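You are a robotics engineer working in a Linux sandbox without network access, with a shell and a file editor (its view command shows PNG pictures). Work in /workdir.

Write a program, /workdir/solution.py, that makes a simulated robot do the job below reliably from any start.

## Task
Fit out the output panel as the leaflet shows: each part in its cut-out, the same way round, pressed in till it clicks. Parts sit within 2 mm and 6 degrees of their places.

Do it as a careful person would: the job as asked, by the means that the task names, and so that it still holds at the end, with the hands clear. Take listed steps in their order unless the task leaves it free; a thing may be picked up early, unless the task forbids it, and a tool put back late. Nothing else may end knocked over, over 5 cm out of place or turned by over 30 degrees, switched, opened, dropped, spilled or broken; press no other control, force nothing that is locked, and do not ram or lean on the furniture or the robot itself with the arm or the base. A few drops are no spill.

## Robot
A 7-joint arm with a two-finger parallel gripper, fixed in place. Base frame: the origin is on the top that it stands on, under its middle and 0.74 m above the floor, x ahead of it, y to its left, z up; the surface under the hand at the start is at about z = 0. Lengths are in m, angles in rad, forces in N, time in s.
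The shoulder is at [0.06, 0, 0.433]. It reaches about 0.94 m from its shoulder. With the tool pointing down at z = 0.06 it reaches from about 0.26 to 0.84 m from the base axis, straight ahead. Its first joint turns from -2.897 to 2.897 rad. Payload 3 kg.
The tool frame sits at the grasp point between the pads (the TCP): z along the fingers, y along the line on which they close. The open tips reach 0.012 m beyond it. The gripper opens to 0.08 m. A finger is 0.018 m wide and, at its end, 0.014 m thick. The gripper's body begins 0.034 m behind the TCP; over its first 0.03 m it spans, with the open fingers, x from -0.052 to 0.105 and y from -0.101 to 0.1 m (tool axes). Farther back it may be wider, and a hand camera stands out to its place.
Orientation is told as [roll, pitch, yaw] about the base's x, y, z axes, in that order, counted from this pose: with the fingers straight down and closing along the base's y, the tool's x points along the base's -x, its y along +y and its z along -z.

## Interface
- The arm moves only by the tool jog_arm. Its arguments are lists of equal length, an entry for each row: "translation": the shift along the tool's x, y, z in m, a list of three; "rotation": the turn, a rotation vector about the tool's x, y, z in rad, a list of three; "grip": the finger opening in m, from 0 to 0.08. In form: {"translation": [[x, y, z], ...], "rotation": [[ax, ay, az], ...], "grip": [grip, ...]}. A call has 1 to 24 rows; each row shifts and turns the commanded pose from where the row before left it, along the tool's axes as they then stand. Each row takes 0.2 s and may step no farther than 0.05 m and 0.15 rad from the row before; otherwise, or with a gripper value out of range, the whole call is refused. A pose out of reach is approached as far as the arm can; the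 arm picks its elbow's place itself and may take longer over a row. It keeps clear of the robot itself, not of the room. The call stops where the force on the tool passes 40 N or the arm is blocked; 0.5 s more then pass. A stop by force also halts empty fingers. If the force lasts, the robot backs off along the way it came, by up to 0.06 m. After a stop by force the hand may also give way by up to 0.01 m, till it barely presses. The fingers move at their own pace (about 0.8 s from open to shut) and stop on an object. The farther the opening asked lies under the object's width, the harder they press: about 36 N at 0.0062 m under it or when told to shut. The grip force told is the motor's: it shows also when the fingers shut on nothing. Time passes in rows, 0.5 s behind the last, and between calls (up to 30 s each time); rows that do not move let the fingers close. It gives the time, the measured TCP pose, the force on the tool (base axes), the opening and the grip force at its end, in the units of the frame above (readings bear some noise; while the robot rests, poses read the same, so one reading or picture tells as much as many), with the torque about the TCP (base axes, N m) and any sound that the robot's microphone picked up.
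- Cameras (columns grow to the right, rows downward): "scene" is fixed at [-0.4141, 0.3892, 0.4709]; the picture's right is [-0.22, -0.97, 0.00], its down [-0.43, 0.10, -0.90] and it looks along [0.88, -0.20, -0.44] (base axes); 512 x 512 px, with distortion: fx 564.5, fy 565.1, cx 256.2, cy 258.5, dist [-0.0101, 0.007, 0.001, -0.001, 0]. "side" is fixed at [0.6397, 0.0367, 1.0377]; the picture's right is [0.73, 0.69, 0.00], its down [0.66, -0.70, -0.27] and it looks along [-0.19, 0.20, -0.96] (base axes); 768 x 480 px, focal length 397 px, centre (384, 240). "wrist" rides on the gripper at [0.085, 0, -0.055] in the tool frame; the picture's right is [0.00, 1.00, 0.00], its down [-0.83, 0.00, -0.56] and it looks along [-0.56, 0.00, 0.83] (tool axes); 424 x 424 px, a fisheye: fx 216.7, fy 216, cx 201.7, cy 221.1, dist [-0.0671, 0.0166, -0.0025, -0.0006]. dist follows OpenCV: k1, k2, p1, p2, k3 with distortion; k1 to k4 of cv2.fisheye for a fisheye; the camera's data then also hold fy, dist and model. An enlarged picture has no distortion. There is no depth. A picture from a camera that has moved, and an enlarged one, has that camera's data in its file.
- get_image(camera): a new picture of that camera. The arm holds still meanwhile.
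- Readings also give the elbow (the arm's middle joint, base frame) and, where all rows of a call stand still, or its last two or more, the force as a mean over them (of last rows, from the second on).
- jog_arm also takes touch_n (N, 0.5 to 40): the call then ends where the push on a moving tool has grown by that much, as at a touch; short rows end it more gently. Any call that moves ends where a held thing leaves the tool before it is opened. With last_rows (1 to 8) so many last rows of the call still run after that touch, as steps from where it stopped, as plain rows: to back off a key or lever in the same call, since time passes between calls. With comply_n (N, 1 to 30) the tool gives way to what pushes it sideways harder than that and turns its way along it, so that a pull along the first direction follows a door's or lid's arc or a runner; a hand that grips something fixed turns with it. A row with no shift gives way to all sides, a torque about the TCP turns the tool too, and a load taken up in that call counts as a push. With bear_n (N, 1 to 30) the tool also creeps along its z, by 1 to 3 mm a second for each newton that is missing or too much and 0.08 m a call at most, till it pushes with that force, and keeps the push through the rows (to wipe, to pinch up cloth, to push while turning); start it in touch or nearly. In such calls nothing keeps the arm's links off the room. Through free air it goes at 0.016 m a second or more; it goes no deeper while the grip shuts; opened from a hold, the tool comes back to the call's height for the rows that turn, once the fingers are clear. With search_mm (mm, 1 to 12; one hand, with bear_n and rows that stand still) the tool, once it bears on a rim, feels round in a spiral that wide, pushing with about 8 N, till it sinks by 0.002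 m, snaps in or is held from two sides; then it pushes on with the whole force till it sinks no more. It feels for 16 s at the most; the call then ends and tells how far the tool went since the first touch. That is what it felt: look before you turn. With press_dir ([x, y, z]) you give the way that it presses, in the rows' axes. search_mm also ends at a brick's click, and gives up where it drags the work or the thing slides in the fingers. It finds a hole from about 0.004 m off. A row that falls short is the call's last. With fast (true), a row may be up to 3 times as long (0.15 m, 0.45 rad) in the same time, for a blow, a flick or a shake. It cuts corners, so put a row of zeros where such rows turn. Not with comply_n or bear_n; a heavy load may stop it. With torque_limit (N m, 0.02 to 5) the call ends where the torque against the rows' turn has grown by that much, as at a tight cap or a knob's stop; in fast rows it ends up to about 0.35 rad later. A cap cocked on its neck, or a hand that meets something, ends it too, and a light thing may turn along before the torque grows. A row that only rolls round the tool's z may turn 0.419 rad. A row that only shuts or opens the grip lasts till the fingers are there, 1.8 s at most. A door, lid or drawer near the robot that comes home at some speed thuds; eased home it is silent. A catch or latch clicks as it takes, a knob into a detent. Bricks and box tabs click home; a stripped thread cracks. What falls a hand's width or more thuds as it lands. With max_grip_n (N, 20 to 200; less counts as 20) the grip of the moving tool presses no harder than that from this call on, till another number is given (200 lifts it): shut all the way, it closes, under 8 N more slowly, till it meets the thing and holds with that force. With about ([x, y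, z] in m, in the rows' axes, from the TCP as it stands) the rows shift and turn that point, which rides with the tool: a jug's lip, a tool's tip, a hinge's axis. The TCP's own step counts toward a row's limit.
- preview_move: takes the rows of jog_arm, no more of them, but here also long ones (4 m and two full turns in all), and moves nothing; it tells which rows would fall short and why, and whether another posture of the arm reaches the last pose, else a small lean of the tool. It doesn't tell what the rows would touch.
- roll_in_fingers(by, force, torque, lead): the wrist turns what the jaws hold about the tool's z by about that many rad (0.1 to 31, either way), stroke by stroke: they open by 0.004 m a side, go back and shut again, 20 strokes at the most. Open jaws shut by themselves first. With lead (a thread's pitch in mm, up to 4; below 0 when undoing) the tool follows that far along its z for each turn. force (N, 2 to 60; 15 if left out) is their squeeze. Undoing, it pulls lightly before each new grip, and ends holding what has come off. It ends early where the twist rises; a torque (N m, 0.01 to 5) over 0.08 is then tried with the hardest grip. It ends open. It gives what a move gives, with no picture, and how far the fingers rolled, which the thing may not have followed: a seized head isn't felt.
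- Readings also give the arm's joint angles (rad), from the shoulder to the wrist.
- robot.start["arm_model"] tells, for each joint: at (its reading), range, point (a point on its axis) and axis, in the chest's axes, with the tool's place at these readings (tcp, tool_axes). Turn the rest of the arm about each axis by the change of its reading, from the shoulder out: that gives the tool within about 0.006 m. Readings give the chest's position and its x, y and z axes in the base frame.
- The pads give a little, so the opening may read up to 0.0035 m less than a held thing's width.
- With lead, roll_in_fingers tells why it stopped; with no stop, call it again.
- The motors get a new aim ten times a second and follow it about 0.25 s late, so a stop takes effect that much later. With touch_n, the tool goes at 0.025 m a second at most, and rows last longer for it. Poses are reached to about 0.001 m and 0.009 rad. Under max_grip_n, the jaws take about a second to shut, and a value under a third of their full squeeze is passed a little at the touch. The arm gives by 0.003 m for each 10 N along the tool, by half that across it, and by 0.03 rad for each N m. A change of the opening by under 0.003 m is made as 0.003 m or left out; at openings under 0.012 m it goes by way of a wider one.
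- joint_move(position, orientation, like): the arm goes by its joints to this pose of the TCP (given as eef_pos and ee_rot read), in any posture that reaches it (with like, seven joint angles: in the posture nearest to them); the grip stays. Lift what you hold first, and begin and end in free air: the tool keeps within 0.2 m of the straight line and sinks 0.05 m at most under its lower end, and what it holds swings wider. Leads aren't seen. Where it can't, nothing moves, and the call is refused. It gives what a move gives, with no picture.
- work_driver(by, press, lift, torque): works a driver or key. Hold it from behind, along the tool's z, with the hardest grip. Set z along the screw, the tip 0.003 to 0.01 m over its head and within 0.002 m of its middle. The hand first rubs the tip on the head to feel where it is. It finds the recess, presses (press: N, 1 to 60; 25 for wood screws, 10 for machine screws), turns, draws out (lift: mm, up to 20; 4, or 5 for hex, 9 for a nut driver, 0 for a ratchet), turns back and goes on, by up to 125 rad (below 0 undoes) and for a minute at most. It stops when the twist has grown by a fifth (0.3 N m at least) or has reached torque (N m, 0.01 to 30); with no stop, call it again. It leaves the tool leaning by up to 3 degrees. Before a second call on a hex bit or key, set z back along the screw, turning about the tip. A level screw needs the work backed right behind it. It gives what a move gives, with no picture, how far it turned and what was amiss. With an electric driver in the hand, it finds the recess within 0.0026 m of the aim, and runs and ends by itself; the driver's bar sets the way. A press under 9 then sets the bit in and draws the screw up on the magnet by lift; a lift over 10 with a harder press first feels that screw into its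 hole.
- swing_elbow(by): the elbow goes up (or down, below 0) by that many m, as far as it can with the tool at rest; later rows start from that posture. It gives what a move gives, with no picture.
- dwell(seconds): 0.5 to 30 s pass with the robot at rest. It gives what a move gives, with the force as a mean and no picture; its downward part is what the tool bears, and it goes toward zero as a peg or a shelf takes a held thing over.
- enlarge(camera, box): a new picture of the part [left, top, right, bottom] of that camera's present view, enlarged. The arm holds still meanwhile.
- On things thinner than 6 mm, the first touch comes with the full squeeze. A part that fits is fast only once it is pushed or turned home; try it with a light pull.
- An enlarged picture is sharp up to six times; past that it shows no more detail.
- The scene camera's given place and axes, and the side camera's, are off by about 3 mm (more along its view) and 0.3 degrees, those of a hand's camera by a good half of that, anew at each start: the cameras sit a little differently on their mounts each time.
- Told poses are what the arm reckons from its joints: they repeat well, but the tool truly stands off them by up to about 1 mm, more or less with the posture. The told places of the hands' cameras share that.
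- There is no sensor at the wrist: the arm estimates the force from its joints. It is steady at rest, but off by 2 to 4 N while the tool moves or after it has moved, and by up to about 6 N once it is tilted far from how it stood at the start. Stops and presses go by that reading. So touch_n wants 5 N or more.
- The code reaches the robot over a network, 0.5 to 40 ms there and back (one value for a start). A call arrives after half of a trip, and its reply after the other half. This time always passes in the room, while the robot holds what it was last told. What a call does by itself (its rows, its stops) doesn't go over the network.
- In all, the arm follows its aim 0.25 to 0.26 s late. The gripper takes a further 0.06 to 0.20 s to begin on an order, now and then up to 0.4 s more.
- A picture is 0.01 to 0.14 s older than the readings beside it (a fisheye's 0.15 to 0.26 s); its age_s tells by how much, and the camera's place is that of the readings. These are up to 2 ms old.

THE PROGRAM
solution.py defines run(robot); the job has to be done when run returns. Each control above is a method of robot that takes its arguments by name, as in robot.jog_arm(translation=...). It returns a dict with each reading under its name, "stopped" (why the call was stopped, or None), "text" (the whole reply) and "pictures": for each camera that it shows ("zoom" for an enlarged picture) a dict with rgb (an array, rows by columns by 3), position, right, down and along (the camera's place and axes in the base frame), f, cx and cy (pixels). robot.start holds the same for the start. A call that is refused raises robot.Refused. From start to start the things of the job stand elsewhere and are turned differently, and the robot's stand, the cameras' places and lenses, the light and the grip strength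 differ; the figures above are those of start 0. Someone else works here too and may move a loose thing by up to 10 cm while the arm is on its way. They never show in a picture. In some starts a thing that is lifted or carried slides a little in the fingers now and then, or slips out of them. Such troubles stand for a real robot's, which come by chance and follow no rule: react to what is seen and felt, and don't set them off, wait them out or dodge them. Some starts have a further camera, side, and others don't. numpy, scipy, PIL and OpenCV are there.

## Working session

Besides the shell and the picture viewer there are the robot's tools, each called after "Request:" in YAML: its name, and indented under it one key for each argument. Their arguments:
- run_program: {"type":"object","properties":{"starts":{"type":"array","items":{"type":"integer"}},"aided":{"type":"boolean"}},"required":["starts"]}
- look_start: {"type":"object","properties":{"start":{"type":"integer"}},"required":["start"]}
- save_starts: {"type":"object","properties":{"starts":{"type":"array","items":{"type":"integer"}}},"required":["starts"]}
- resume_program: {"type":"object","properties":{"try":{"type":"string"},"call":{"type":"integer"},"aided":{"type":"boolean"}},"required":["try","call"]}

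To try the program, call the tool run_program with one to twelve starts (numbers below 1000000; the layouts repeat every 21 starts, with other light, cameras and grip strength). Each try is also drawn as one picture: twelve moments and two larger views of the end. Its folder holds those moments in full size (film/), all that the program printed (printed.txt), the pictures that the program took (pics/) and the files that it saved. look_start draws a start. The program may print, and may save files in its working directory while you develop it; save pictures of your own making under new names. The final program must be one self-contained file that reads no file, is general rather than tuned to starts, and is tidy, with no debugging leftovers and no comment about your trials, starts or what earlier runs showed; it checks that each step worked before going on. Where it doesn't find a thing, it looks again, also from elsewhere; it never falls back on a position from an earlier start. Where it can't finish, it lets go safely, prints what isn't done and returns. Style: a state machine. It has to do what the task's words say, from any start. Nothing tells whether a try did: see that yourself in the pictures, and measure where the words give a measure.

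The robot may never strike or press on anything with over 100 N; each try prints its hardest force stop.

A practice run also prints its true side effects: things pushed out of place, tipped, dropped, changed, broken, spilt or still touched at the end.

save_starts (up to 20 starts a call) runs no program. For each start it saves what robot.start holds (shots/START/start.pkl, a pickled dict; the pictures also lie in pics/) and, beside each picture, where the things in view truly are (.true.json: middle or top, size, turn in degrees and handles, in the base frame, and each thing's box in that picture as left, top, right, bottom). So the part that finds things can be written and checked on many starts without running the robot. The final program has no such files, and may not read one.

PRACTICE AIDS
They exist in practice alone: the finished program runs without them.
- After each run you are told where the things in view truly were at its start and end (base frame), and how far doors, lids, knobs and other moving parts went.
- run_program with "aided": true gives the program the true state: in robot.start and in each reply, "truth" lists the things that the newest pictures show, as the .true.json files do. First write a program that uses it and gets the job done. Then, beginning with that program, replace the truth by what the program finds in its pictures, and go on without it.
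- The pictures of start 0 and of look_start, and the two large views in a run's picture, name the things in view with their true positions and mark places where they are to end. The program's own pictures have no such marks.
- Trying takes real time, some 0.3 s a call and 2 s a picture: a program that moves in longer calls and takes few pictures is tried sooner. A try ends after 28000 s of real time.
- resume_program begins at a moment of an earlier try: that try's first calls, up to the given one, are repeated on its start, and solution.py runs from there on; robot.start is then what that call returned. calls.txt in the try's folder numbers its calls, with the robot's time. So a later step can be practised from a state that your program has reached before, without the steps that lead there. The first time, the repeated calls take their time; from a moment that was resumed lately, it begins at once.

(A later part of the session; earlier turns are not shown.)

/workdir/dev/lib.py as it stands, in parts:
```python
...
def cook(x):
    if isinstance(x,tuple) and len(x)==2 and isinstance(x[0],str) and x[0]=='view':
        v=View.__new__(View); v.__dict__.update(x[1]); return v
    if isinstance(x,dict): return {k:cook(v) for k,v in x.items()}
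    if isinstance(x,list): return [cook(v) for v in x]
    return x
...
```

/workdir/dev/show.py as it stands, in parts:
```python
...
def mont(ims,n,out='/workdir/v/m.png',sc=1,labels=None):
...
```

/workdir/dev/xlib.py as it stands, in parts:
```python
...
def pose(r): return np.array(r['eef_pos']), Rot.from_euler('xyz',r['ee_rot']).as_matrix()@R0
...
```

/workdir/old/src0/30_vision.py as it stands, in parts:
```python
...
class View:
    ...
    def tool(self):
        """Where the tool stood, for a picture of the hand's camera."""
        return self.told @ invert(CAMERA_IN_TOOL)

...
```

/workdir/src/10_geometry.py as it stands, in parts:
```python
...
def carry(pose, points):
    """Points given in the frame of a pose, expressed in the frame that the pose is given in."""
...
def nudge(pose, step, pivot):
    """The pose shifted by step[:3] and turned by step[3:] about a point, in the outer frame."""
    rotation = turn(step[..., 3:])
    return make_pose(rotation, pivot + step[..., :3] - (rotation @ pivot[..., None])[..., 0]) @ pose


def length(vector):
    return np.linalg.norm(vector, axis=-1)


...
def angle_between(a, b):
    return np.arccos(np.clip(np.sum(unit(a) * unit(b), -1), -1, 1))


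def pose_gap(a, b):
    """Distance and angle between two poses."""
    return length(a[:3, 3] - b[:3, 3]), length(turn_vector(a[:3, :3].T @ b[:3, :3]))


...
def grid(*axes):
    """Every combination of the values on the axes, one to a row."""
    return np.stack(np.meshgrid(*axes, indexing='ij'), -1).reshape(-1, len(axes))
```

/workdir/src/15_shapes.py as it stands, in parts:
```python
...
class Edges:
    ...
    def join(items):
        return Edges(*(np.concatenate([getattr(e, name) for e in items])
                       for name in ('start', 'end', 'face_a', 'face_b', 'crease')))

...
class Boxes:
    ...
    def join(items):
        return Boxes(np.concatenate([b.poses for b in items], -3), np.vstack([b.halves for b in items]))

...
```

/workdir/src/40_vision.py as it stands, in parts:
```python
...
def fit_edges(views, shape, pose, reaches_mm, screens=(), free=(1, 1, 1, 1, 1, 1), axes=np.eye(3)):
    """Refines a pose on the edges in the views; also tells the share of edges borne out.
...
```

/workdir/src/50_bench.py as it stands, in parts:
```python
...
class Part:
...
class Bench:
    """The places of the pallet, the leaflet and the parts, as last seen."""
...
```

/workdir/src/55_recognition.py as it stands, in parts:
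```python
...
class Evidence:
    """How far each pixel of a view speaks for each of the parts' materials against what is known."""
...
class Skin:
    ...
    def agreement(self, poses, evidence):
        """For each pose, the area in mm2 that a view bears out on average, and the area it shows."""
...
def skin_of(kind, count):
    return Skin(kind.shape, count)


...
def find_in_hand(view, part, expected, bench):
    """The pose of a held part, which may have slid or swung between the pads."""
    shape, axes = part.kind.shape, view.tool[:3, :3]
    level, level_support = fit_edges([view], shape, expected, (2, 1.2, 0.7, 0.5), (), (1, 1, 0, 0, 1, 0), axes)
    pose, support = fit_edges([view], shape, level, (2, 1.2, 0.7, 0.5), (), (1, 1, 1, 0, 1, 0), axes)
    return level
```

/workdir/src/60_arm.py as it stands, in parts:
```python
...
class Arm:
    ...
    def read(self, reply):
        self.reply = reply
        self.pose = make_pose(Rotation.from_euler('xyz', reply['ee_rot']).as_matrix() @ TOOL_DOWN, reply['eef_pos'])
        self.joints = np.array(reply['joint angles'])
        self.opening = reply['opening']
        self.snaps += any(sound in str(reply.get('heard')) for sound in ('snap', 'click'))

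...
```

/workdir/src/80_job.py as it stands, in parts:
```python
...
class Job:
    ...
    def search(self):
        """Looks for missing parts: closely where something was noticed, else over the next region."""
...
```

```bash
cd /workdir; cat > dev/lg.py <<'EOF'
import sys,re,glob
f=sorted(glob.glob(f'/workdir/runs/*start{sys.argv[1]}/log.txt'))[-1] if sys.argv[1].isdigit() else f'/workdir/runs/{sys.argv[1]}/log.txt'
a,b=(int(sys.argv[2]),int(sys.argv[3])) if len(sys.argv)>3 else (0,99999); lvl=int(sys.argv[4]) if len(sys.argv)>4 else 1
n=0; out=''
for l in open(f):
    l=l.rstrip(); m=re.match(r'  #(\d+) (\w+) ',l)
    if m: n=int(m[1])
    if not a<=n<=b: continue
    if m:
        if m[2] in('dwell','enlarge','get_image'): continue
        st=re.search(r"'stopped': .(.{0,70})",l); h=re.search(r"'heard': '([^']*)'",l)
        if 'REFUSED' in l: out+='\n'+l[:200]; continue
        if lvl<2 and not(st or h or 'max_grip' in l): continue
        F=re.search(r'F=(\[[^]]*\])',l)[1]; op=re.search(r'op=(\S+)',l)[1]; tn=re.search(r"touch_n': (\d+)",l)
        s=st[1] if st else ''
        s=re.sub(r'stopped in row (\d+): the force on the tool changed.*',r'TOUCH r\1',s)
        out+=f"\n   #{n} {m[2][:3]} {'T'+tn[1] if tn else ''} F={F} op={op} {s} {'HEARD '+h[1] if h else ''}"+(' '+re.search(r'(\[[^]]*\]) F=',l)[1] if lvl>=2 else '')
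    elif 'line ok' in l:
        if lvl>=2 or 'False' in l: out+=' '+re.sub(r'\s+',' ',l.replace('line ok=',''))
    elif l.startswith('=='):
        if not re.match('== (choose|plan|reach|grip|verify)',l) or lvl>=2: out+='\n'+re.sub(r' real=\d+','',l)
    elif 'fit p' in l:
        if lvl>=1: out+='\n'+re.sub(r'\s+',' ',l).replace(' fit','    ')
    elif 'still_there' in l or 'sits_right' in l: out+=re.sub(r'\s+',' ',l)
    else: out+='\n'+l
print(out)
EOF
python dev/lg.py 4 114 600 1 | cut -c1-200
```

```text
     part n=1 free=110001 d=[ 0.08 0.1 0. -0. -0. 0.04] sup=0.92 sits_right mains outlet True
== inspect #114 outlet(-249.8,-44.5,29.2 t1)
     found 3 views ['outlet(-250.4,-44.6,28.0 t0)'] left [] 0.5s
     move F0 w=46 open=58 at=[ 0.  0. 32.] tw=0 tilt 0->0 lean 0 to [-32.  -2.  33.] cost 0.4+2.0 lane=[0. 0. 1.]
     part n=1 free=111000 d=[ 0.34 0.13 -0.49 -0. -0. 0. ] sup=0.97 still_there True 1758/2205
     part n=2 free=111111 d=[-0.19 -0.09 0.27 -0.12 -0.28 -0.03] sup=0.95 still_there True 1488/2023
   #132 jog  F=[1.6, 0.1, -1.5] op=0.0451  
== carry_over #133 outlet(-250.5,-44.6,28.3 t0)
     part n=1 free=110010 d=[ 0.14 -0.17 0. -0. 0.04 0. ] sup=0.98
     part n=1 free=111010 d=[-0.18 0.01 0.16 -0. -0.03 0. ] sup=0.98
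     part n=1 free=110010 d=[ 0.04 0.04 -0. -0. -0.46 0. ] sup=0.73
     part n=1 free=111010 d=[ 0.19 -0.01 -0.95 -0. -1.46 0. ] sup=0.76
== line_up #138 outlet(-32.0,-2.4,106.9 t1)
     panel n=1 free=111001 d=[ 0.87 -0.12 -0.84 0. -0. 0.01] sup=1.00
     part n=1 free=110010 d=[ 0.38 0.18 0. -0. 0.45 0. ] sup=0.89
     part n=1 free=111010 d=[-0.01 0. 0.01 -0. -0.01 0. ] sup=0.89
     panel n=1 free=111001 d=[ 0.51 0.33 -0.24 -0. -0. 0.11] sup=0.87
== insert #143 outlet(-33.1,-2.4,65.7 t0)
== press #145 outlet(-33.1,-2.4,65.7 t0)
   #150 jog T30 F=[0.4, 0.3, 2.0] op=0.0 TOUCH r12 HEARD snap  False err=[-0.74 -0.33 13.21 -0.07 -0.31 -0.25]
     part n=1 free=110001 d=[ 0. 0.12 0. -0. -0. 0.01] sup=0.91 sits_right mains outlet True
== inspect #153 meter(367.5,89.3,14.9 t82?)
     found 3 views ['meter(367.4,89.2,14.1 t83)'] left [] 0.6s
     move T83 w=50 open=62 at=[-0. -4. 23.] tw=0 tilt 17->17 lean 83 to [ 103. -235.   13.] cost 0.0+22.7 lane=[-0. -0.  1.]
     part n=1 free=111000 d=[ 0.22 -0.14 -0.24 -0. -0. -0. ] sup=0.74 still_there True 1661/1724
     part n=2 free=111111 d=[-0.02 0.16 -0.05 -0.8 -0.11 -0.97] sup=0.77 still_there True 1217/1765
   #171 jog  F=[0.5, 0.2, -1.2] op=0.05  
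== carry_over #172 meter(367.5,89.2,14.4 t83)
     part n=1 free=110010 d=[ 0.31 -0.47 0. 0. -0.22 -0. ] sup=0.75
     part n=1 free=111010 d=[-0.43 0.06 0.33 -0. 0.28 -0. ] sup=0.76
     part n=1 free=110010 d=[-0.84 0.55 -0. -0. 0.6 -0. ] sup=0.76
     part n=1 free=111010 d=[ 0.12 0.02 -0.07 -0. -0.01 -0. ] sup=0.76
== set_down #177 meter(90.9,-235.2,74.3 t82)
   #179 jog T5 F=[-0.3, -2.6, -0.2] op=0.05 TOUCH r10   False err=[ 0.12 0.5 3.33 -0.21 0.1 0.17]
== inspect #181 meter(89.7,-234.5,14.6 t83)
     found 3 views ['meter(89.9,-234.6,14.1 t83)'] left [] 0.7s
     move T83 w=50 open=62 at=[-0. -8. 27.] tw=0 tilt 33->50 lean 0 to [  60. -165.   -0.] cost 1.0+1.3 lane=[-0. -0.  1.]
     part n=1 free=111000 d=[ 0.38 -0.53 0.52 -0. -0. -0. ] sup=0.68 still_there True 1400/1668
     part n=2 free=111111 d=[ 0.2 0.22 -0.74 -0.66 1.15 -0.85] sup=0.71 still_there True 624/1531
   #201 jog  F=[1.5, -0.6, -1.2] op=0.0493  
== carry_over #202 meter(89.3,-234.9,14.0 t82)
     part n=1 free=110010 d=[-0.49 -0.44 0. 0. -1.4 -0. ] sup=0.70
     part n=1 free=111010 d=[ 0.18 -0.01 0.32 0. 2.07 -0. ] sup=0.70
     part n=1 free=110010 d=[ 0.49 0.38 -0. 0. 2.37 -0. ] sup=0.75
     part n=1 free=111010 d=[-0.02 0. -0.07 0. -0.4 -0. ] sup=0.76
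== set_down #209 meter(59.4,-165.0,73.2 t2)
   #211 jog T5 F=[-0.2, -2.5, 2.9] op=0.0493 TOUCH r8   False err=[-0.11 -0.51 3.49 0.22 -0.11 -0.09]
== inspect #213 meter(60.3,-165.4,13.4 t0)
     found 3 views ['meter(60.8,-165.4,13.1 t1)'] left [] 0.4s
     move F1 w=31 open=43 at=[ 0.  0. 30.] tw=0 tilt 1->0 lean 0 to [36. 22. 34.] cost 0.1+2.2 lane=[-0.  0.  1.]
     part n=1 free=111000 d=[-0.21 -0.21 0.33 -0. -0. 0. ] sup=0.61 still_there True 1400/1544
     part n=2 free=111111 d=[ 0.05 0.27 0.01 -1.26 -1.36 -0.18] sup=0.66 still_there True 1305/1396
   #231 jog  F=[-0.4, -1.1, -0.3] op=0.0302  
== carry_over #232 meter(60.8,-165.2,12.8 t2)
     part n=1 free=110010 d=[-0.01 -0.41 -0. -0. 0.41 0. ] sup=0.60
     part n=1 free=111010 d=[ 0.38 -0. -0.43 -0. 0.37 0. ] sup=0.61
     part n=1 free=110010 d=[-0.17 0.55 -0. -0. -0.26 0. ] sup=0.61
     part n=1 free=111010 d=[ 0.49 -0.03 -0.44 -0. 0.19 0. ] sup=0.63
== line_up #237 meter(36.1,21.6,106.7 t1)
     panel n=1 free=111001 d=[ 0.6 0.27 -0.77 -0. -0. -0.02] sup=0.99
     part n=1 free=110010 d=[ 0.22 -0.02 -0. -0. 0.82 0. ] sup=0.64
     part n=1 free=111010 d=[ 0.47 0.02 -0.35 -0. 0.22 0. ] sup=0.65
     panel n=1 free=111001 d=[ 0.43 -0.15 -0.12 0. -0. -0.08] sup=0.96
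== insert #242 meter(35.1,22.1,64.8 t1)
== press #244 meter(35.1,22.1,64.8 t1)
   #249 jog T30 F=[0.1, -1.5, 1.9] op=0.0 TOUCH r12 HEARD snap  False err=[ 0.55 0.07 14.18 -0.01 -0.32 -0.01]
     part n=1 free=110001 d=[-0.07 0.27 -0. -0. -0. 0.03] sup=0.62 sits_right volt meter True
== inspect #252 module(229.9,115.8,24.2 t83)
     found 3 views ['module(230.2,116.0,23.8 t84)'] left [] 0.5s
     move T84 w=36 open=48 at=[ -0. -12.  35.] tw=0 tilt 44->40 lean 0 to [  60. -165.   -0.] cost 2.6+1.5 lane=[-0.  0.  1.]
     part n=1 free=111000 d=[ 0.54 0.04 -0.72 -0. 0. 0. ] sup=0.84 still_there True 917/957
     part n=2 free=111111 d=[-0.32 -0.4 0.16 1.5 0.2 2.05] sup=0.79 still_there True 868/957
   #270 jog  F=[1.2, -0.7, -1.6] op=0.0353  
== carry_over #271 module(229.7,116.1,24.3 t84)
     part n=1 free=110010 d=[-0.28 -0.28 0. -0. 0.14 0. ] sup=0.94
     part n=1 free=111010 d=[-0.11 0.01 0.29 -0. 1.16 -0. ] sup=0.94
     part n=1 free=110010 d=[-0.24 0.23 0. 0. -1.57 -0. ] sup=0.99
     part n=1 free=111010 d=[-0.24 0.01 0.55 0. 1.93 -0. ] sup=0.99
== set_down #277 module(59.5,-165.0,75.6 t1)
   #279 jog T5 F=[-0.3, -2.7, 0.3] op=0.0353 TOUCH r10   False err=[ 0.19 -0.02 3.15 -0.05 0.08 0.05]
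== inspect #281 module(60.1,-164.9,14.8 t0)
     found 3 views ['module(60.2,-165.1,14.8 t0)'] left [] 0.3s
     move F0 w=36 open=48 at=[ 0.  0. 34.] tw=0 tilt 0->0 lean 0 to [ 36. -26.  31.] cost 0.0+2.2 lane=[-0. -0.  1.]
     part n=1 free=111000 d=[ 0.66 -0.24 -0.6 -0. -0. -0. ] sup=0.92 still_there True 853/1105
     part n=2 free=111111 d=[-0.43 0.19 0.42 -0.47 -0.74 -0.25] sup=0.86 still_there True 819/1166
   #299 jog  F=[0.7, -2.0, -0.4] op=0.0353  
== carry_over #300 module(60.4,-165.1,14.9 t1)
     part n=1 free=110010 d=[-0.11 -0.02 -0. -0. -0.01 0. ] sup=0.96
     part n=1 free=111010 d=[ 0. 0. -0. -0. -0. 0.] sup=0.96
     part n=1 free=110010 d=[-0.59 -0.24 -0. -0. 0.18 0. ] sup=0.94
     part n=1 free=111010 d=[ 0.5 -0. -0.57 -0. -0.56 0. ] sup=0.94
== line_up #305 module(36.5,-25.2,105.0 t1)
     panel n=1 free=111001 d=[ 0.38 0.67 -1.27 -0. -0. -0.01] sup=0.99
     part n=1 free=110010 d=[ 0.48 0.02 -0. -0. -0.09 0. ] sup=0.94
     part n=1 free=111010 d=[ 0.14 -0.01 -0.16 -0. -0.14 0. ] sup=0.94
     panel n=1 free=111001 d=[ 0.1 0.45 0.45 -0. -0. 0.01] sup=0.99
     part n=1 free=110010 d=[-0.03 0.08 -0. -0. 0.35 0. ] sup=0.92
     part n=1 free=111010 d=[ 0.45 -0.02 -0.5 -0. -0.46 0. ] sup=0.94
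     panel n=1 free=111001 d=[ 0.1 -0.11 -0.15 0. 0. -0.03] sup=0.99
     part n=1 free=110010 d=[-0.22 -0.01 -0. -0. 0.09 0. ] sup=0.93
     part n=1 free=111010 d=[ 0.49 -0.01 -0.56 -0. -0.58 0. ] sup=0.94
     panel n=1 free=111001 d=[ 0.06 -0.16 -0.03 -0. -0. 0.01] sup=0.99
== insert #318 module(35.4,-26.7,66.2 t0)
== press #320 module(35.4,-26.7,66.2 t0)
   #324 jog T10 F=[-0.5, -1.7, -1.1] op=0.0 TOUCH r4   False err=[ 0.07 -0.16 4.78 -0.1 0.37 0.24]
   #325 jog T30 F=[-0.6, -0.7, -0.2] op=0.0 TOUCH r16 HEARD snap  False err=[ 0.27 -0.36 13.38 -0.06 0.25 0.24]
     part n=1 free=110001 d=[ 0.19 -0.45 0. -0. -0. -0.22] sup=0.90 sits_right charging module True
== inspect #328 switch(289.7,54.7,30.8 t1)
     found 3 views ['switch(289.8,54.8,30.4 t0)'] left [] 0.3s
     move F0 w=32 open=44 at=[ 0.  0. 32.] tw=0 tilt 0->0 lean 0 to [98. 20. 33.] cost 0.0+2.0 lane=[-0. -0.  1.]
     part n=1 free=111000 d=[-0.35 -0.07 0.16 -0. 0. -0. ] sup=0.78 still_there True 736/1016
     part n=2 free=111111 d=[-0.11 -0.11 0.03 -0.2 -0.61 -0.39] sup=0.75 still_there True 677/1019
   #346 jog  F=[0.8, -0.4, -0.6] op=0.0313  
== carry_over #347 switch(290.2,54.6,30.2 t1)
     part n=1 free=110010 d=[ 0.59 -0.07 -0. 0. 0.1 -0. ] sup=0.76
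     part n=1 free=111010 d=[ 0.56 0.02 -0.61 0. -0.4 -0. ] sup=0.78
     part n=1 free=110010 d=[-0.69 -0.04 -0. 0. 0.26 -0. ] sup=0.76
     part n=1 free=111010 d=[ 0.64 -0.02 -0.62 0. -0.36 -0. ] sup=0.78
== line_up #352 switch(98.1,20.4,109.5 t0)
     panel n=1 free=111001 d=[ 0.37 -0.31 -0.74 -0. -0. 0.01] sup=0.99
     part n=1 free=110010 d=[ 0.26 -0.06 -0. 0. 0.22 -0. ] sup=0.76
     part n=1 free=111010 d=[ 0.53 0.02 -0.54 0. -0.24 -0. ] sup=0.78
     panel n=1 free=111001 d=[ 0.29 -0.14 -0.04 0. 0. -0.06] sup=0.99
== insert #357 switch(97.8,20.0,68.3 t0)
== press #359 switch(97.8,20.0,68.3 t0)
   #364 jog T30 F=[0.2, -2.0, 0.3] op=0.0271 stopped in row 13: the force on the tool passed its limit at 40 N (the HEARD snap  False err=[-0.08 0.16 13.28 -0.25 0. 0.26]
     part n=1 free=110001 d=[-0.41 0.02 0. 0. -0. 0.06] sup=0.78 sits_right rocker switch True
== inspect #367 lamp(265.5,-134.3,7.5 t85)
     found 3 views ['lamp(265.0,-134.4,7.4 t85)'] left [] 0.3s
     move T85 w=34 open=47 at=[-6.  6. 17.] tw=16 tilt 2->5 lean 85 to [  96. -251.    6.] cost 6.3+24.1 lane=[-0.  0.  1.]
     part n=1 free=111000 d=[ 0.91 -0.17 -1.18 -0. 0. -0. ] sup=0.92 still_there True 373/456
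     part n=2 free=111111 d=[-0.92 -0.09 1.37 -1.32 -5.17 1.09] sup=0.90 still_there True 227/397
   #385 jog  F=[0.4, -0.5, -0.3] op=0.0336  
== carry_over #386 lamp(264.7,-134.4,7.2 t85)
     part n=1 free=110010 d=[-0.6 -0.95 -0. 0. 0.08 -0. ] sup=0.50
     part n=1 free=111010 d=[ 1.74 -0.56 -1.77 0. -1.77 -0. ] sup=0.58
     part n=1 free=110010 d=[-0.47 -0.1 -0. 0. -1.56 -0. ] sup=0.49
     part n=1 free=111010 d=[ 2.14 -0.28 -1.82 0. -0.91 -0. ] sup=0.51
== set_down #391 lamp(90.4,-234.6,68.8 t90)
   #393 jog T5 F=[-1.2, -2.1, -0.6] op=0.0336 TOUCH r10   False err=[-0.64 0.64 1.39 -0.16 -0.26 -0.06]
== inspect #395 lamp(89.1,-235.0,6.9 t90)
     found 3 views ['lamp(88.7,-233.8,7.6 t85)'] left [] 0.3s
     move T85 w=17 open=29 at=[ 0.  6. 32.] tw=0 tilt 45->40 lean 0 to [ 240. -104.   14.] cost 4.6+2.1 lane=[ 0. -0.  1.]
     part n=1 free=111000 d=[-0.1 -0.25 -0. 0. 0. -0. ] sup=0.90 still_there True 404/451
     part n=2 free=111111 d=[ 0.16 0.09 -0. -0.06 0.38 -0.57] sup=0.87 still_there True 364/451
   #413 jog  F=[-0.1, -0.5, -2.0] op=0.0155  
== carry_over #414 lamp(88.9,-233.7,7.6 t86)
     part n=1 free=110010 d=[ 0.57 -0.09 0. -0. -0.43 0. ] sup=0.89
     part n=1 free=111010 d=[-0.09 -0. 0.09 -0. 0.12 0. ] sup=0.89
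     part n=1 free=110010 d=[ 0.55 0.2 0. -0. 0.22 0. ] sup=0.89
     part n=1 free=111010 d=[-0.91 -0.02 0.9 -0. 1.62 0. ] sup=0.93
== set_down #419 lamp(240.5,-104.4,90.3 t0)
== inspect #423 lamp(240.9,-104.2,30.8 t0)
     found 3 views ['lamp(239.7,-103.9,31.3 t1)'] left [] 0.3s
     move F1 w=17 open=29 at=[ 0.  0. 32.] tw=0 tilt 1->0 lean 0 to [109. -27.  33.] cost 0.1+2.0 lane=[-0. -0.  1.]
     part n=1 free=111000 d=[-0.05 -0.04 0.26 0. 0. 0. ] sup=0.90 still_there True 170/350
     part n=2 free=111111 d=[-0.22 -0.12 0.44 0.66 0.28 1.17] sup=0.91 still_there True 194/412
   #441 jog  F=[0.0, -0.9, -0.7] op=0.0158  
== carry_over #442 lamp(239.9,-104.1,30.6 t1)
     part n=1 free=110010 d=[ 0.19 -0.06 -0. 0. 0.07 0. ] sup=0.95
     part n=1 free=111010 d=[ 0.24 -0.01 -0.23 0. -0.16 0. ] sup=0.95
     part n=1 free=110010 d=[-0.58 0.15 -0. 0. -0.46 0. ] sup=0.91
     part n=1 free=111010 d=[ 0.15 0. -0.15 0. -0.1 0. ] sup=0.91
== line_up #447 lamp(109.6,-27.8,109.6 t0)
     panel n=1 free=111001 d=[ 0.5 0.17 -0.97 -0. -0. 0.02] sup=0.99
     part n=1 free=110010 d=[ 0.32 -0.19 0. 0. 1.08 0. ] sup=0.92
     part n=1 free=111010 d=[-0.41 0.01 0.41 0. 0.28 0. ] sup=0.93
     panel n=1 free=111001 d=[ 0.16 -0.05 -0.08 0. -0. 0.04] sup=0.99
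== insert #452 lamp(108.5,-27.2,69.3 t1)
== press #454 lamp(108.5,-27.2,69.3 t1)
   #458 jog T10 F=[0.2, -1.0, -1.6] op=0.0 TOUCH r3   False err=[ 0.66 0.07 3.27 0.1 -0.05 -0.07]
   #459 jog T30 F=[-0.3, -2.2, -2.7] op=0.0 TOUCH r11   False err=[-0.24 0.17 19.17 0.1 -0.05 -0.07]
     part n=1 free=110000 d=[-1.56 0.01 0.03 0. -0. 0. ] sup=0.69 sits_right pilot lamp True
== press #462 lamp(109.0,-27.0,41.0 t0)
   #467 jog T34 F=[0.9, 0.5, 1.3] op=0.0 TOUCH r13 HEARD snap  False err=[ 1.06 0.07 13.47 -0.3 0.03 0.44]
     part n=1 free=110000 d=[-0.12 -0.01 0. -0. 0. 0. ] sup=0.87 sits_right pilot lamp True
== inspect #470 breaker(164.9,-36.9,22.6 t85)
     found 3 views ['breaker(164.8,-36.8,23.5 t84)'] left [] 0.3s
     move T84 w=22 open=34 at=[-3.  6. 31.] tw=7 tilt 5->76 lean 4 to [270. -76.  22.] cost 2.8+8.2 lane=[-0. -0.  1.]
     part n=1 free=111000 d=[ 2.43 -0.42 -3.22 0. -0. 0. ] sup=0.83 still_there True 222/347
     part n=2 free=111111 d=[-0.09 -0.41 -0.45 -1.67 -1.69 0.92] sup=0.89 still_there True 6/52
   #488 jog  F=[-0.2, -2.2, 0.2] op=0.0208  
== carry_over #489 breaker(164.9,-37.2,23.9 t85)
     part n=1 free=110010 d=[ 0.14 -0.09 -0. -0. 0.29 -0. ] sup=0.94
     part n=1 free=111010 d=[ 0.39 -0.01 -0.24 -0. 0.12 -0. ] sup=0.94
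     part n=1 free=110010 d=[ 0.51 0.48 0. -0. 0.57 -0. ] sup=0.92
     part n=1 free=111010 d=[-0.59 0.02 0.34 -0. -0.19 -0. ] sup=0.93
== set_down #495 breaker(270.4,-75.7,102.4 t5)
   #497 jog T5 F=[-0.1, -3.8, 0.4] op=0.0208 TOUCH r11   False err=[ 0.01 -1.15 3.2 -0.17 0.01 0.09]
== inspect #499 breaker(270.8,-75.8,42.1 t4)
     found 3 views ['breaker(270.8,-76.2,41.2 t0)'] left [] 0.3s
     move F0 w=22 open=34 at=[ 0.  0. 36.] tw=0 tilt 0->0 lean 0 to [ 80. -27.  29.] cost 0.0+2.0 lane=[-0. -0.  1.]
     part n=1 free=111000 d=[ 0.16 -0.17 -0.22 0. 0. 0. ] sup=0.86 still_there True 310/536
     part n=2 free=111111 d=[ 0.59 -0.01 -0.7 0.22 1.14 0.15] sup=0.88 still_there True 398/596
   #518 jog  F=[0.1, -0.4, -1.1] op=0.0208  
== carry_over #519 breaker(270.3,-76.8,42.1 t1)
     part n=1 free=110010 d=[-0.22 -0.14 0. -0. -0.35 0. ] sup=0.83
     part n=1 free=111010 d=[-0.65 0.01 0.54 -0. 0.18 0. ] sup=0.86
     part n=1 free=110010 d=[ 0.06 -0.04 0. -0. -0.18 0. ] sup=0.87
     part n=1 free=111010 d=[-0.87 0.01 0.78 -0. 0.38 0. ] sup=0.90
== line_up #524 breaker(79.7,-27.0,109.8 t1)
     panel n=1 free=111001 d=[ 0.34 -0.24 -0.93 -0. -0. -0.06] sup=0.99
     part n=1 free=110010 d=[ 0.17 -0.13 0. -0. 0.76 0. ] sup=0.89
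     part n=1 free=111010 d=[-0.04 0. 0.04 -0. 0.02 0. ] sup=0.89
     panel n=1 free=111001 d=[ 0.19 0.01 -0.27 -0. -0. -0.02] sup=0.99
== insert #529 breaker(80.2,-27.4,71.3 t1)
== press #531 breaker(80.2,-27.4,71.3 t1)
   #535 jog T10 F=[-0.3, -1.0, -2.2] op=0.0137 TOUCH r4   False err=[ 0.08 0.38 5.29 -0.2 -0.32 0.08]
   #536 jog T30 F=[-0.1, -2.1, 1.1] op=0.0137 TOUCH r16 HEARD snap  False err=[-0.42 0.28 12.99 -0.04 0.05 0.08]
     part n=1 free=110000 d=[-0.26 0.18 0.01 0. 0. -0. ] sup=0.79 sits_right reset breaker True
== final_check #539 breaker(80.0,-27.0,39.5 t0)
     part n=4 free=110001 d=[ 0.57 -0.47 0.04 0. 0. -0.03] sup=0.71 sits_right mains outlet True
     part n=4 free=110001 d=[ 0.66 -0.45 0.05 -0. -0. 0.03] sup=0.75 sits_right mains outlet True
     part n=4 free=110001 d=[ 0.73 -0.21 0.05 -0. -0. 0.06] sup=0.53 sits_right volt meter True
     part n=4 free=110001 d=[ 0.93 -0.07 0.07 -0.01 -0. 0.08] sup=0.82 sits_right charging module True
     part n=4 free=110001 d=[ 1. -0.28 0.07 -0. -0. 0.04] sup=0.66 sits_right rocker switch True
     part n=4 free=110000 d=[ 0.82 -0.2 0.06 0. -0. 0. ] sup=0.77 sits_right pilot lamp True
     part n=4 free=110000 d=[ 0.82 -0.25 0.06 0. -0. 0. ] sup=0.64 sits_right reset breaker True
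TRAIL outF0 outF0 metT83 metT83 metF1 modT84 modF0 swiF0 lamT85 lamT85 lamF1 breT84 breF0 real=836 calls=547 fitted=7
```

```bash
cd /workdir; ls runs/013_start4 runs/013_start4/pics | head -30; python dev/lg.py 4 447 470 2 | cut -c1-200; python dev/lg.py 4 318 326 2 | cut -c1-200; du -sh runs/013_start4; cat dev/show.py
```

```text
runs/013_start4:
calls.txt
film
film.png
log.txt
pics
printed.txt
rec.pkl
solution.py

runs/013_start4/pics:
000_scene.json
000_scene.png
000_side.json
000_side.png
000_wrist.json
000_wrist.png
003_wrist.json
003_wrist.png
007_zoom.json
007_zoom.png
008_zoom.json
008_zoom.png
012_zoom.json
012_zoom.png
013_zoom.json
013_zoom.png
016_zoom.json
016_zoom.png
017_zoom.json

     part n=1 free=110010 d=[-0.58 0.15 -0. 0. -0.46 0. ] sup=0.91
     part n=1 free=111010 d=[ 0.15 0. -0.15 0. -0.1 0. ] sup=0.91
== line_up #447 lamp(109.6,-27.8,109.6 t0)
     panel n=1 free=111001 d=[ 0.5 0.17 -0.97 -0. -0. 0.02] sup=0.99
   #449 jog T10 F=[-0.1, -2.4, -1.7] op=0.0158   [0.5494, -0.1775, 0.0849]  True err=[ 0.05 -0.26 0.98 0.03 0.04 -0.12]
     part n=1 free=110010 d=[ 0.32 -0.19 0. 0. 1.08 0. ] sup=0.92
     part n=1 free=111010 d=[-0.41 0.01 0.41 0. 0.28 0. ] sup=0.93
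     panel n=1 free=111001 d=[ 0.16 -0.05 -0.08 0. -0. 0.04] sup=0.99
== insert #452 lamp(108.5,-27.2,69.3 t1)
   #453 jog T12 F=[0.5, -1.6, 1.7] op=0.0158   [0.5497, -0.1776, 0.0674]  True err=[ 0.34 -0.55 0.91 0.1 -0.05 -0.07]
   #454 jog  F=[1.9, -2.0, -0.4] op=0.0237   [0.55, -0.1775, 0.0663]
== press #454 lamp(108.5,-27.2,69.3 t1)
   #455 jog  F=[0.1, -1.1, -2.5] op=0.0237   [0.5491, -0.1776, 0.087]  True err=[-0.9 -0.1 -1.3 -0.12 -0.04 -0. ]
   #456 jog  F=[0.1, -1.2, -2.4] op=0.0   [0.5491, -0.1776, 0.0869]
   #457 jog  F=[0.2, -1.3, -2.3] op=0.0   [0.5505, -0.1782, 0.0856]  True err=[-0.44 0.57 -1.3 0.1 -0.05 -0.07]
   #458 jog T10 F=[0.2, -1.0, -1.6] op=0.0 TOUCH r3  [0.5516, -0.1787, 0.0786]  False err=[ 0.66 0.07 3.27 0.1 -0.05 -0.07]
   #459 jog T30 F=[-0.3, -2.2, -2.7] op=0.0 TOUCH r11  [0.5507, -0.1786, 0.0765]  False err=[-0.24 0.17 19.17 0.1 -0.05 -0.07]
   #460 jog  F=[1.5, -1.2, -1.7] op=0.0   [0.5508, -0.178, 0.1163]  True err=[-0.14 0.77 -0.03 -0.22 0.19 0.38]
== verify #460 lamp(108.5,-27.2,69.3 t1)
     part n=1 free=110000 d=[-1.56 0.01 0.03 0. -0. 0. ] sup=0.69 sits_right pilot lamp True
== press #462 lamp(109.0,-27.0,41.0 t0)
   #463 jog  F=[0.3, -2.2, -2.7] op=0.0   [0.5504, -0.1779, 0.1385]  True err=[-0.6 0.5 0.3 -0.2 0.28 -0.01]
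   #464 jog  F=[0.8, -1.4, -2.2] op=0.0   [0.5506, -0.1777, 0.1387]
   #465 jog  F=[0.0, -1.9, -2.5] op=0.0   [0.5504, -0.1774, 0.1385]  True err=[-0.54 1.37 -0.2 -0.3 0.03 0.44]
   #466 jog T10 F=[0.6, -2.0, -0.6] op=0.0   [0.5509, -0.178, 0.0753]  True err=[-0.04 0.77 -0.03 -0.3 0.03 0.44]
   #467 jog T34 F=[0.9, 0.5, 1.3] op=0.0 TOUCH r13 HEARD snap [0.552, -0.1787, 0.0708]  False err=[ 1.06 0.07 13.47 -0.3 0.03 0.44]
   #468 jog  F=[0.9, -3.2, -3.7] op=0.0   [0.5496, -0.1781, 0.1159]  True err=[-1.34 0.67 -0.43 0.14 0.15 -0.07]
== verify #468 lamp(109.0,-27.0,41.0 t0)
     part n=1 free=110000 d=[-0.12 -0.01 0. -0. 0. 0. ] sup=0.87 sits_right pilot lamp True
== choose #470 lamp(109.0,-27.0,41.0 t0)
== inspect #470 breaker(164.9,-36.9,22.6 t85)

     panel n=1 free=111001 d=[ 0.06 -0.16 -0.03 -0. -0. 0.01] sup=0.99
== insert #318 module(35.4,-26.7,66.2 t0)
   #319 jog T12 F=[2.0, -0.7, 2.6] op=0.0353   [0.4976, -0.1257, 0.0676]  True err=[ 0.31 0.13 1.68 0.15 -0.28 -0.16]
   #320 jog  F=[1.6, -1.1, -0.5] op=0.0433   [0.4976, -0.1257, 0.0661]
== press #320 module(35.4,-26.7,66.2 t0)
   #321 jog  F=[0.6, -1.5, -2.7] op=0.0433   [0.4967, -0.1258, 0.0865]  True err=[-0.9 -0.1 -1.6 0. 0. 0. ]
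   #322 jog  F=[0.0, -0.8, -2.6] op=0.0   [0.4971, -0.1262, 0.0865]
   #323 jog  F=[1.4, -0.6, -1.7] op=0.0   [0.4971, -0.1261, 0.0853]  True err=[-0.53 -0.36 -1.2 -0.14 0.33 0.35]
   #324 jog T10 F=[-0.5, -1.7, -1.1] op=0.0 TOUCH r4  [0.4977, -0.1259, 0.0733]  False err=[ 0.07 -0.16 4.78 -0.1 0.37 0.24]
   #325 jog T30 F=[-0.6, -0.7, -0.2] op=0.0 TOUCH r16 HEARD snap [0.4979, -0.1261, 0.0639]  False err=[ 0.27 -0.36 13.38 -0.06 0.25 0.24]
   #326 jog  F=[1.3, -1.3, -1.7] op=0.0   [0.4964, -0.1259, 0.1093]  True err=[-1.23 -0.16 -0.22 0.11 -0.32 -0.28]
== verify #326 module(35.4,-26.7,66.2 t0)
139M	runs/013_start4
import sys,cv2,numpy as np,pickle
def mont(ims,n,out='/workdir/v/m.png',sc=1,labels=None):
    o=[]
    for i,im in enumerate(ims):
        im=np.ascontiguousarray(im[:,:,::-1]) if im.ndim==3 else cv2.cvtColor(im,cv2.COLOR_GRAY2BGR)
        if sc!=1: im=cv2.resize(im,None,fx=sc,fy=sc,interpolation=cv2.INTER_AREA if sc<1 else cv2.INTER_CUBIC)
        if labels is not None: cv2.putText(im,str(labels[i]),(3,14),0,0.5,(0,255,255),1)
        o.append(im)
    h=max(i.shape[0] for i in o); w=max(i.shape[1] for i in o)
    o=[cv2.copyMakeBorder(i,0,h-i.shape[0],0,w-i.shape[1],0) for i in o]
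    while len(o)%n: o.append(np.zeros_like(o[0]))
    cv2.imwrite(out,np.vstack([np.hstack(o[i:i+n]) for i in range(0,len(o),n)]))
if __name__=='__main__':
    L=pickle.load(open(sys.argv[1],'rb')); idx=eval(sys.argv[2])
    mont([L[i]['rgb'] for i in idx],int(sys.argv[3]),sc=float(sys.argv[4]) if len(sys.argv)>4 else 1,labels=[f"{i} {L[i].get('tag')}" for i in idx])
```

```bash
cd /workdir/dev; cat >> lib.py <<'EOF'
def recs(run):
    f=open(sorted(glob.glob(f'/workdir/runs/*start{run}/rec.pkl'))[-1] if isinstance(run,int) else f'/workdir/runs/{run}/rec.pkl','rb')
    while True:
        try: r=cook(pickle.load(f))
        except Exception: return
        if 'part' in r: r['part']=Part(BYNAME[r['part'][1]],r['part'][2],True)
        B=r['bench']; b=Bench(B['pallet']); b.leaflet=B['leaflet']; b.white=B['white']; b.loose=[Part(BYNAME[k],p,True) for _,k,p in B['loose']]
        b.fitted={SLOTS[i]:Part(SLOTS[i].kind,p) for i,p in B['fitted']}; r['bench']=b
        if 'part' in r: r['part']=min(b.loose,key=lambda p:length(p.centre-r['part'].centre))
        yield r
EOF
cat > v1.py <<'EOF'
from lib import *
ims=[];lab=[]
for r in recs(sys.argv[1] if not sys.argv[1].isdigit() else int(sys.argv[1])):
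    if r['n'] in eval(sys.argv[2]):
        for v in (r['views'][-int(sys.argv[3]):] if 'views' in r else [r['view']] if 'view' in r else []):
            ims.append(cv2.resize((255*(v.rgb/255.)**0.7).astype(np.uint8),(400,400),interpolation=cv2.INTER_AREA)); lab.append(f"{r['n']} {r['tag']}")
mont(ims,4,labels=lab)
EOF
python v1.py 4 '[451,452,462,470,299,298,328,88]' 1
```

```text
(no output)
```

View /workdir/v/m.png

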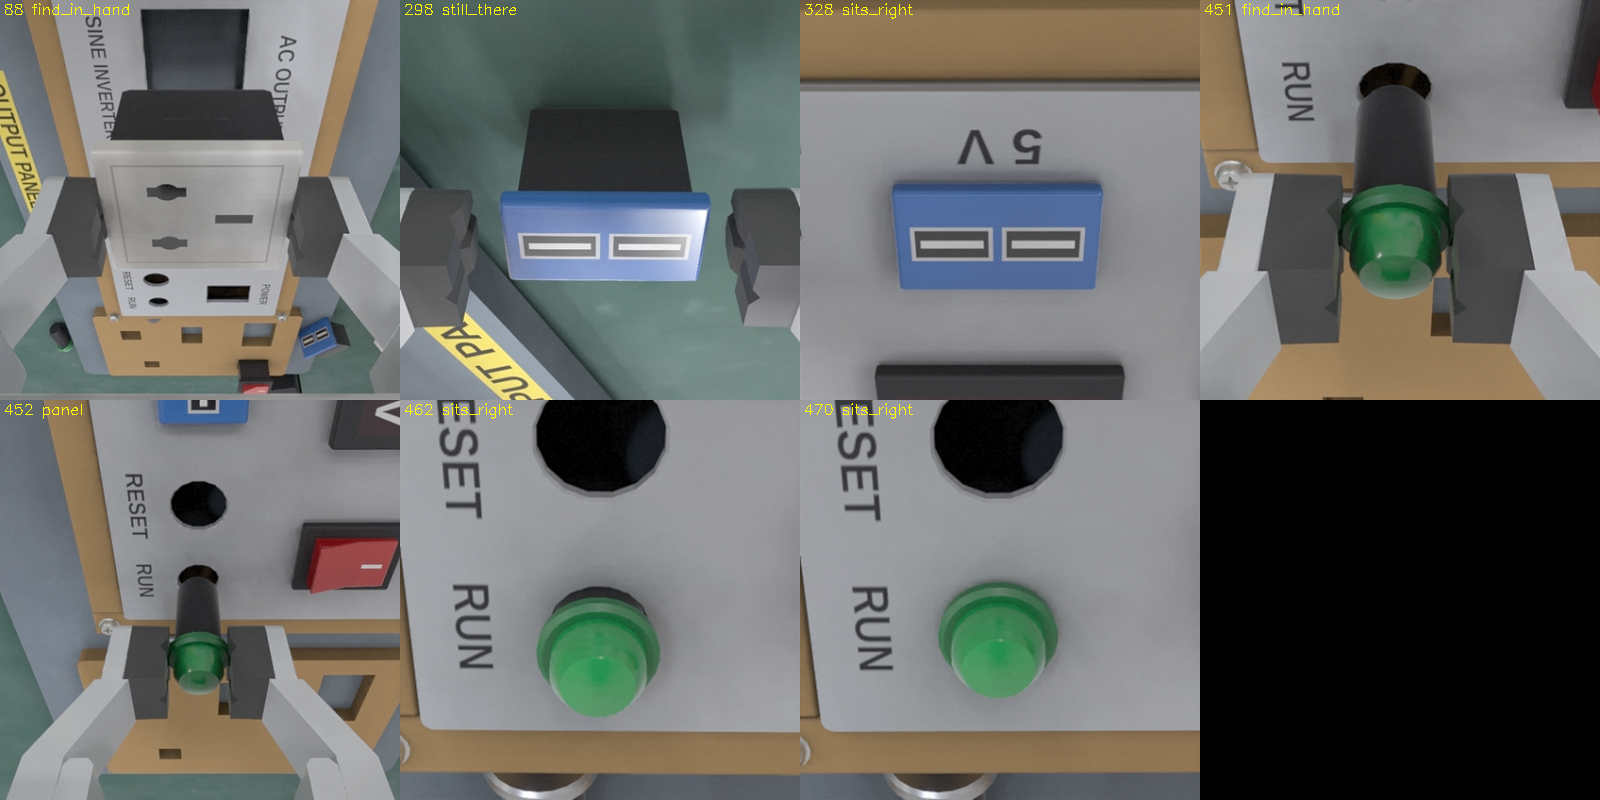

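```bash
cd /workdir; cat > dev/ed.py <<'EOF'
def sub(f,a,b):
    f='/workdir/src/'+f; s=open(f).read(); assert s.count(a)==1,(f,s.count(a),a); open(f,'w').write(s.replace(a,b))
def between(f,a,b,new):
    f='/workdir/src/'+f; s=open(f).read(); assert s.count(a)==1,(f,s.count(a),a); i=s.index(a); j=s.index(b,i+len(a)) if b else len(s); open(f,'w').write(s[:i]+new+s[j:])
EOF
cd dev; python - <<'EOF'
from ed import *
between('55_recognition.py','def find_in_hand',None,'''def find_in_hand(view, part, bench):
    """The pose of a held part, which may have slid or swung between the pads, and its edge support."""
    axes, pads = view.tool[:3, :3], carry(view.tool, 4 * MM * Z)
    slides = np.arange(-14, 15, 2) * MM
    x, z, swing = grid(slides, slides, np.arange(-42, 43, 6) * DEG).T
    steps = np.c_[np.c_[x, 0 * x, z] @ axes.T, np.outer(swing, axes[:, 1])]
    poses = nudge(part.pose, steps, pads)
    area = skin_of(part.kind, 400).agreement(poses, [Evidence(view, bench, without=[part])])[0]
    guesses = [part.pose]
    for _ in range(5):
        best = area.argmax()
        guesses.append(poses[best])
        area[length((steps - steps[best]) * [1, 1, 1, 0.025, 0.025, 0.025]) < 5 * MM] = -np.inf
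    fits = [fit_edges([view], part.kind.shape, guess, (2.5, 1.8, 1.2, 0.7, 0.5), (), (1, 1, 1, 0, 1, 0), axes) for guess in guesses]
    return max(fits, key=lambda fit: fit[1] + 0.06 * (fit is fits[0]))
''')
EOF
cat > h1.py <<'EOF'
from lib import *
rng=np.random.default_rng(0)
for r in recs(int(sys.argv[1])):
    if r['tag']!='find_in_hand': continue
    b=r['bench']; v=r['view']; part=min(b.loose,key=lambda p:length(p.pose[:3,3]-r['expected'][:3,3])); part.pose=r['expected']; t=time.time()
    p0,s0=find_in_hand(v,part,b); t=time.time()-t; A=v.tool[:3,:3]; out=[]
    for i in range(5):
        st=rng.uniform(-1,1,3)*[.008,.008,.35]; part.pose=nudge(p0,np.r_[A@[st[0],0,st[1]],A[:,1]*st[2]],v.tool[:3,3])
        p,s=find_in_hand(v,part,b); d=pose_gap(p,p0); out.append(f'{d[0]/MM:.1f}/{angle_between(p[:3,2],p0[:3,2])/DEG:.0f}'+('!%.2f'%s if d[0]>.002 else ''))
    print(r['n'],part.kind.name[-6:],f'{s0:.2f}',((p0-r['expected'])[:3,3]@A/MM).round(1),' '.join(out),f'{t:.2f}')
EOF
export OMP_NUM_THREADS=1 OPENBLAS_NUM_THREADS=1; python h1.py 4
```

```text
85 outlet 0.98 [-0.2 -0.1  0.7] 0.0/0 0.0/0 0.0/0 0.0/0 0.0/0 0.23
88 outlet 0.76 [-1.4  0.   0.6] 0.0/0 0.0/0 0.0/0 0.0/0 0.0/0 0.15
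92 outlet 0.92 [ 0.2 -0.   0.6] 0.0/0 0.0/0 0.0/0 0.0/0 0.0/0 0.15
96 outlet 0.89 [-0.9  0.2  0.8] 0.0/0 0.2/0 0.2/0 0.0/0 0.2/0 0.12
100 outlet 0.93 [-0.3  0.3  0.4] 0.0/0 0.0/0 4.7/2!0.49 3.8/16!0.51 9.6/2!0.42 0.13
104 outlet 0.85 [-0.9 -0.1  0.6] 0.4/0 0.3/1 0.3/1 0.3/1 0.3/1 0.13
135 outlet 0.98 [-0.  -0.2  0.2] 0.0/0 0.0/0 0.0/0 0.0/0 0.0/0 0.12
138 outlet 0.76 [-0.2  0.  -1. ] 1.0/2 1.0/2 0.0/0 0.0/0 1.0/2 0.13
142 outlet 0.90 [0.5 0.2 0. ] 4.5/17!0.49 0.0/0 0.0/0 0.0/0 0.0/0 0.13
174  meter 0.76 [-0.1 -0.4  0.4] 0.0/0 0.0/0 0.0/0 0.0/0 0.0/0 0.16
177  meter 0.76 [-0.7  0.6  0.1] 0.0/0 0.8/4 0.0/0 0.0/0 0.0/0 0.13
204  meter 0.70 [-0.2 -0.4  0.4] 0.0/0 0.0/0 0.1/0 0.0/0 0.0/0 0.15
209  meter 0.76 [0.8 0.4 0.3] 0.0/0 0.0/0 2.1/5!0.77 0.0/0 2.0/5!0.76 0.12
234  meter 0.61 [ 0.6 -0.4 -0.4] 0.0/0 0.0/0 0.1/0 0.0/0 0.0/0 0.13
237  meter 0.64 [ 0.4  0.5 -0.5] 0.0/0 3.4/6!0.52 0.1/0 0.1/0 0.0/0 0.13
241  meter 0.65 [ 0.9 -0.  -0.3] 4.0/14!0.53 1.4/5 2.4/8!0.53 7.9/9!0.47 7.4/17!0.49 0.14
273 module 0.94 [-0.1 -0.3  0.1] 1.1/7 0.9/6 0.0/0 1.0/7 0.0/0 0.15
277 module 0.99 [-0.4  0.2  0.5] 9.7/17!0.55 0.1/0 0.7/5 0.3/1 0.3/1 0.11
302 module 0.96 [-0.1 -0.  -0. ] 0.0/0 0.0/0 0.0/0 0.0/0 0.0/0 0.12
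305 module 0.95 [-0.2 -0.2 -0.6] 0.0/0 0.0/0 1.4/3 1.4/3 0.0/0 0.12
309 module 0.94 [ 0.6  0.  -0.2] 0.0/0 0.0/0 0.0/0 0.0/0 0.0/0 0.12
313 module 0.94 [ 0.4  0.1 -0.5] 3.7/2!0.70 13.4/6!0.61 0.0/0 0.0/0 0.0/0 0.13
317 module 0.94 [ 0.1 -0.  -0.6] 0.0/0 0.0/0 0.0/0 1.0/1 0.0/0 0.13
349 switch 0.78 [ 1.1 -0.  -0.6] 0.0/0 0.0/0 0.0/0 0.0/0 0.0/0 0.18
352 switch 0.78 [-0.1 -0.1 -0.6] 0.0/0 0.0/0 0.1/1 0.1/1 0.1/1 0.14
356 switch 0.78 [ 0.8 -0.  -0.5] 0.0/0 2.9/6!0.58 0.8/6 0.0/0 0.0/0 0.13
388 t lamp 0.58 [ 1.2 -1.5 -1.8] 8.8/0!0.52 10.5/0!0.51 4.3/0!0.49 3.1/0!0.50 7.8/0!0.52 0.18
391 t lamp 0.54 [ 1.8 -0.4 -1.9] 3.8/0!0.51 0.2/0 14.7/0!0.47 0.7/0 12.9/0!0.48 0.12
416 t lamp 0.89 [ 0.4 -0.1  0.1] 0.2/1 2.1/1!0.77 0.1/0 0.0/0 0.2/1 0.12
419 t lamp 0.93 [0.1 0.2 0.5] 0.0/0 0.0/0 3.8/4!0.64 3.7/4!0.63 2.9/12!0.72 0.11
444 t lamp 0.95 [ 0.4 -0.1 -0.2] 1.6/1 0.0/0 0.0/0 0.1/0 2.0/1 0.11
447 t lamp 0.91 [-0.6  0.2 -0.1] 0.8/1 2.2/2!0.82 1.9/2 2.0/13!0.71 1.6/1 0.11
451 t lamp 0.93 [ 0.3 -0.2  0.5] 0.0/0 4.6/14!0.77 0.3/0 0.1/0 1.6/1 0.11
491 reaker 0.94 [ 0.5 -0.1 -0.1] 0.0/0 0.2/0 0.0/0 15.2/12!0.64 0.1/0 0.20
495 reaker 0.93 [-0.1  0.5  0.5] 0.0/0 0.2/0 0.0/0 0.0/0 0.0/0 0.11
521 reaker 0.86 [-0.9 -0.1  0.5] 0.0/0 0.0/0 0.0/0 0.0/0 0.0/0 0.12
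524 reaker 0.90 [-0.7 -0.   0.8] 0.0/0 0.0/0 0.0/0 0.0/0 0.0/0 0.12
528 reaker 0.89 [ 0.4 -0.1  0. ] 1.0/0 0.2/0 0.0/0 0.0/0 2.1/2!0.83 0.13
```

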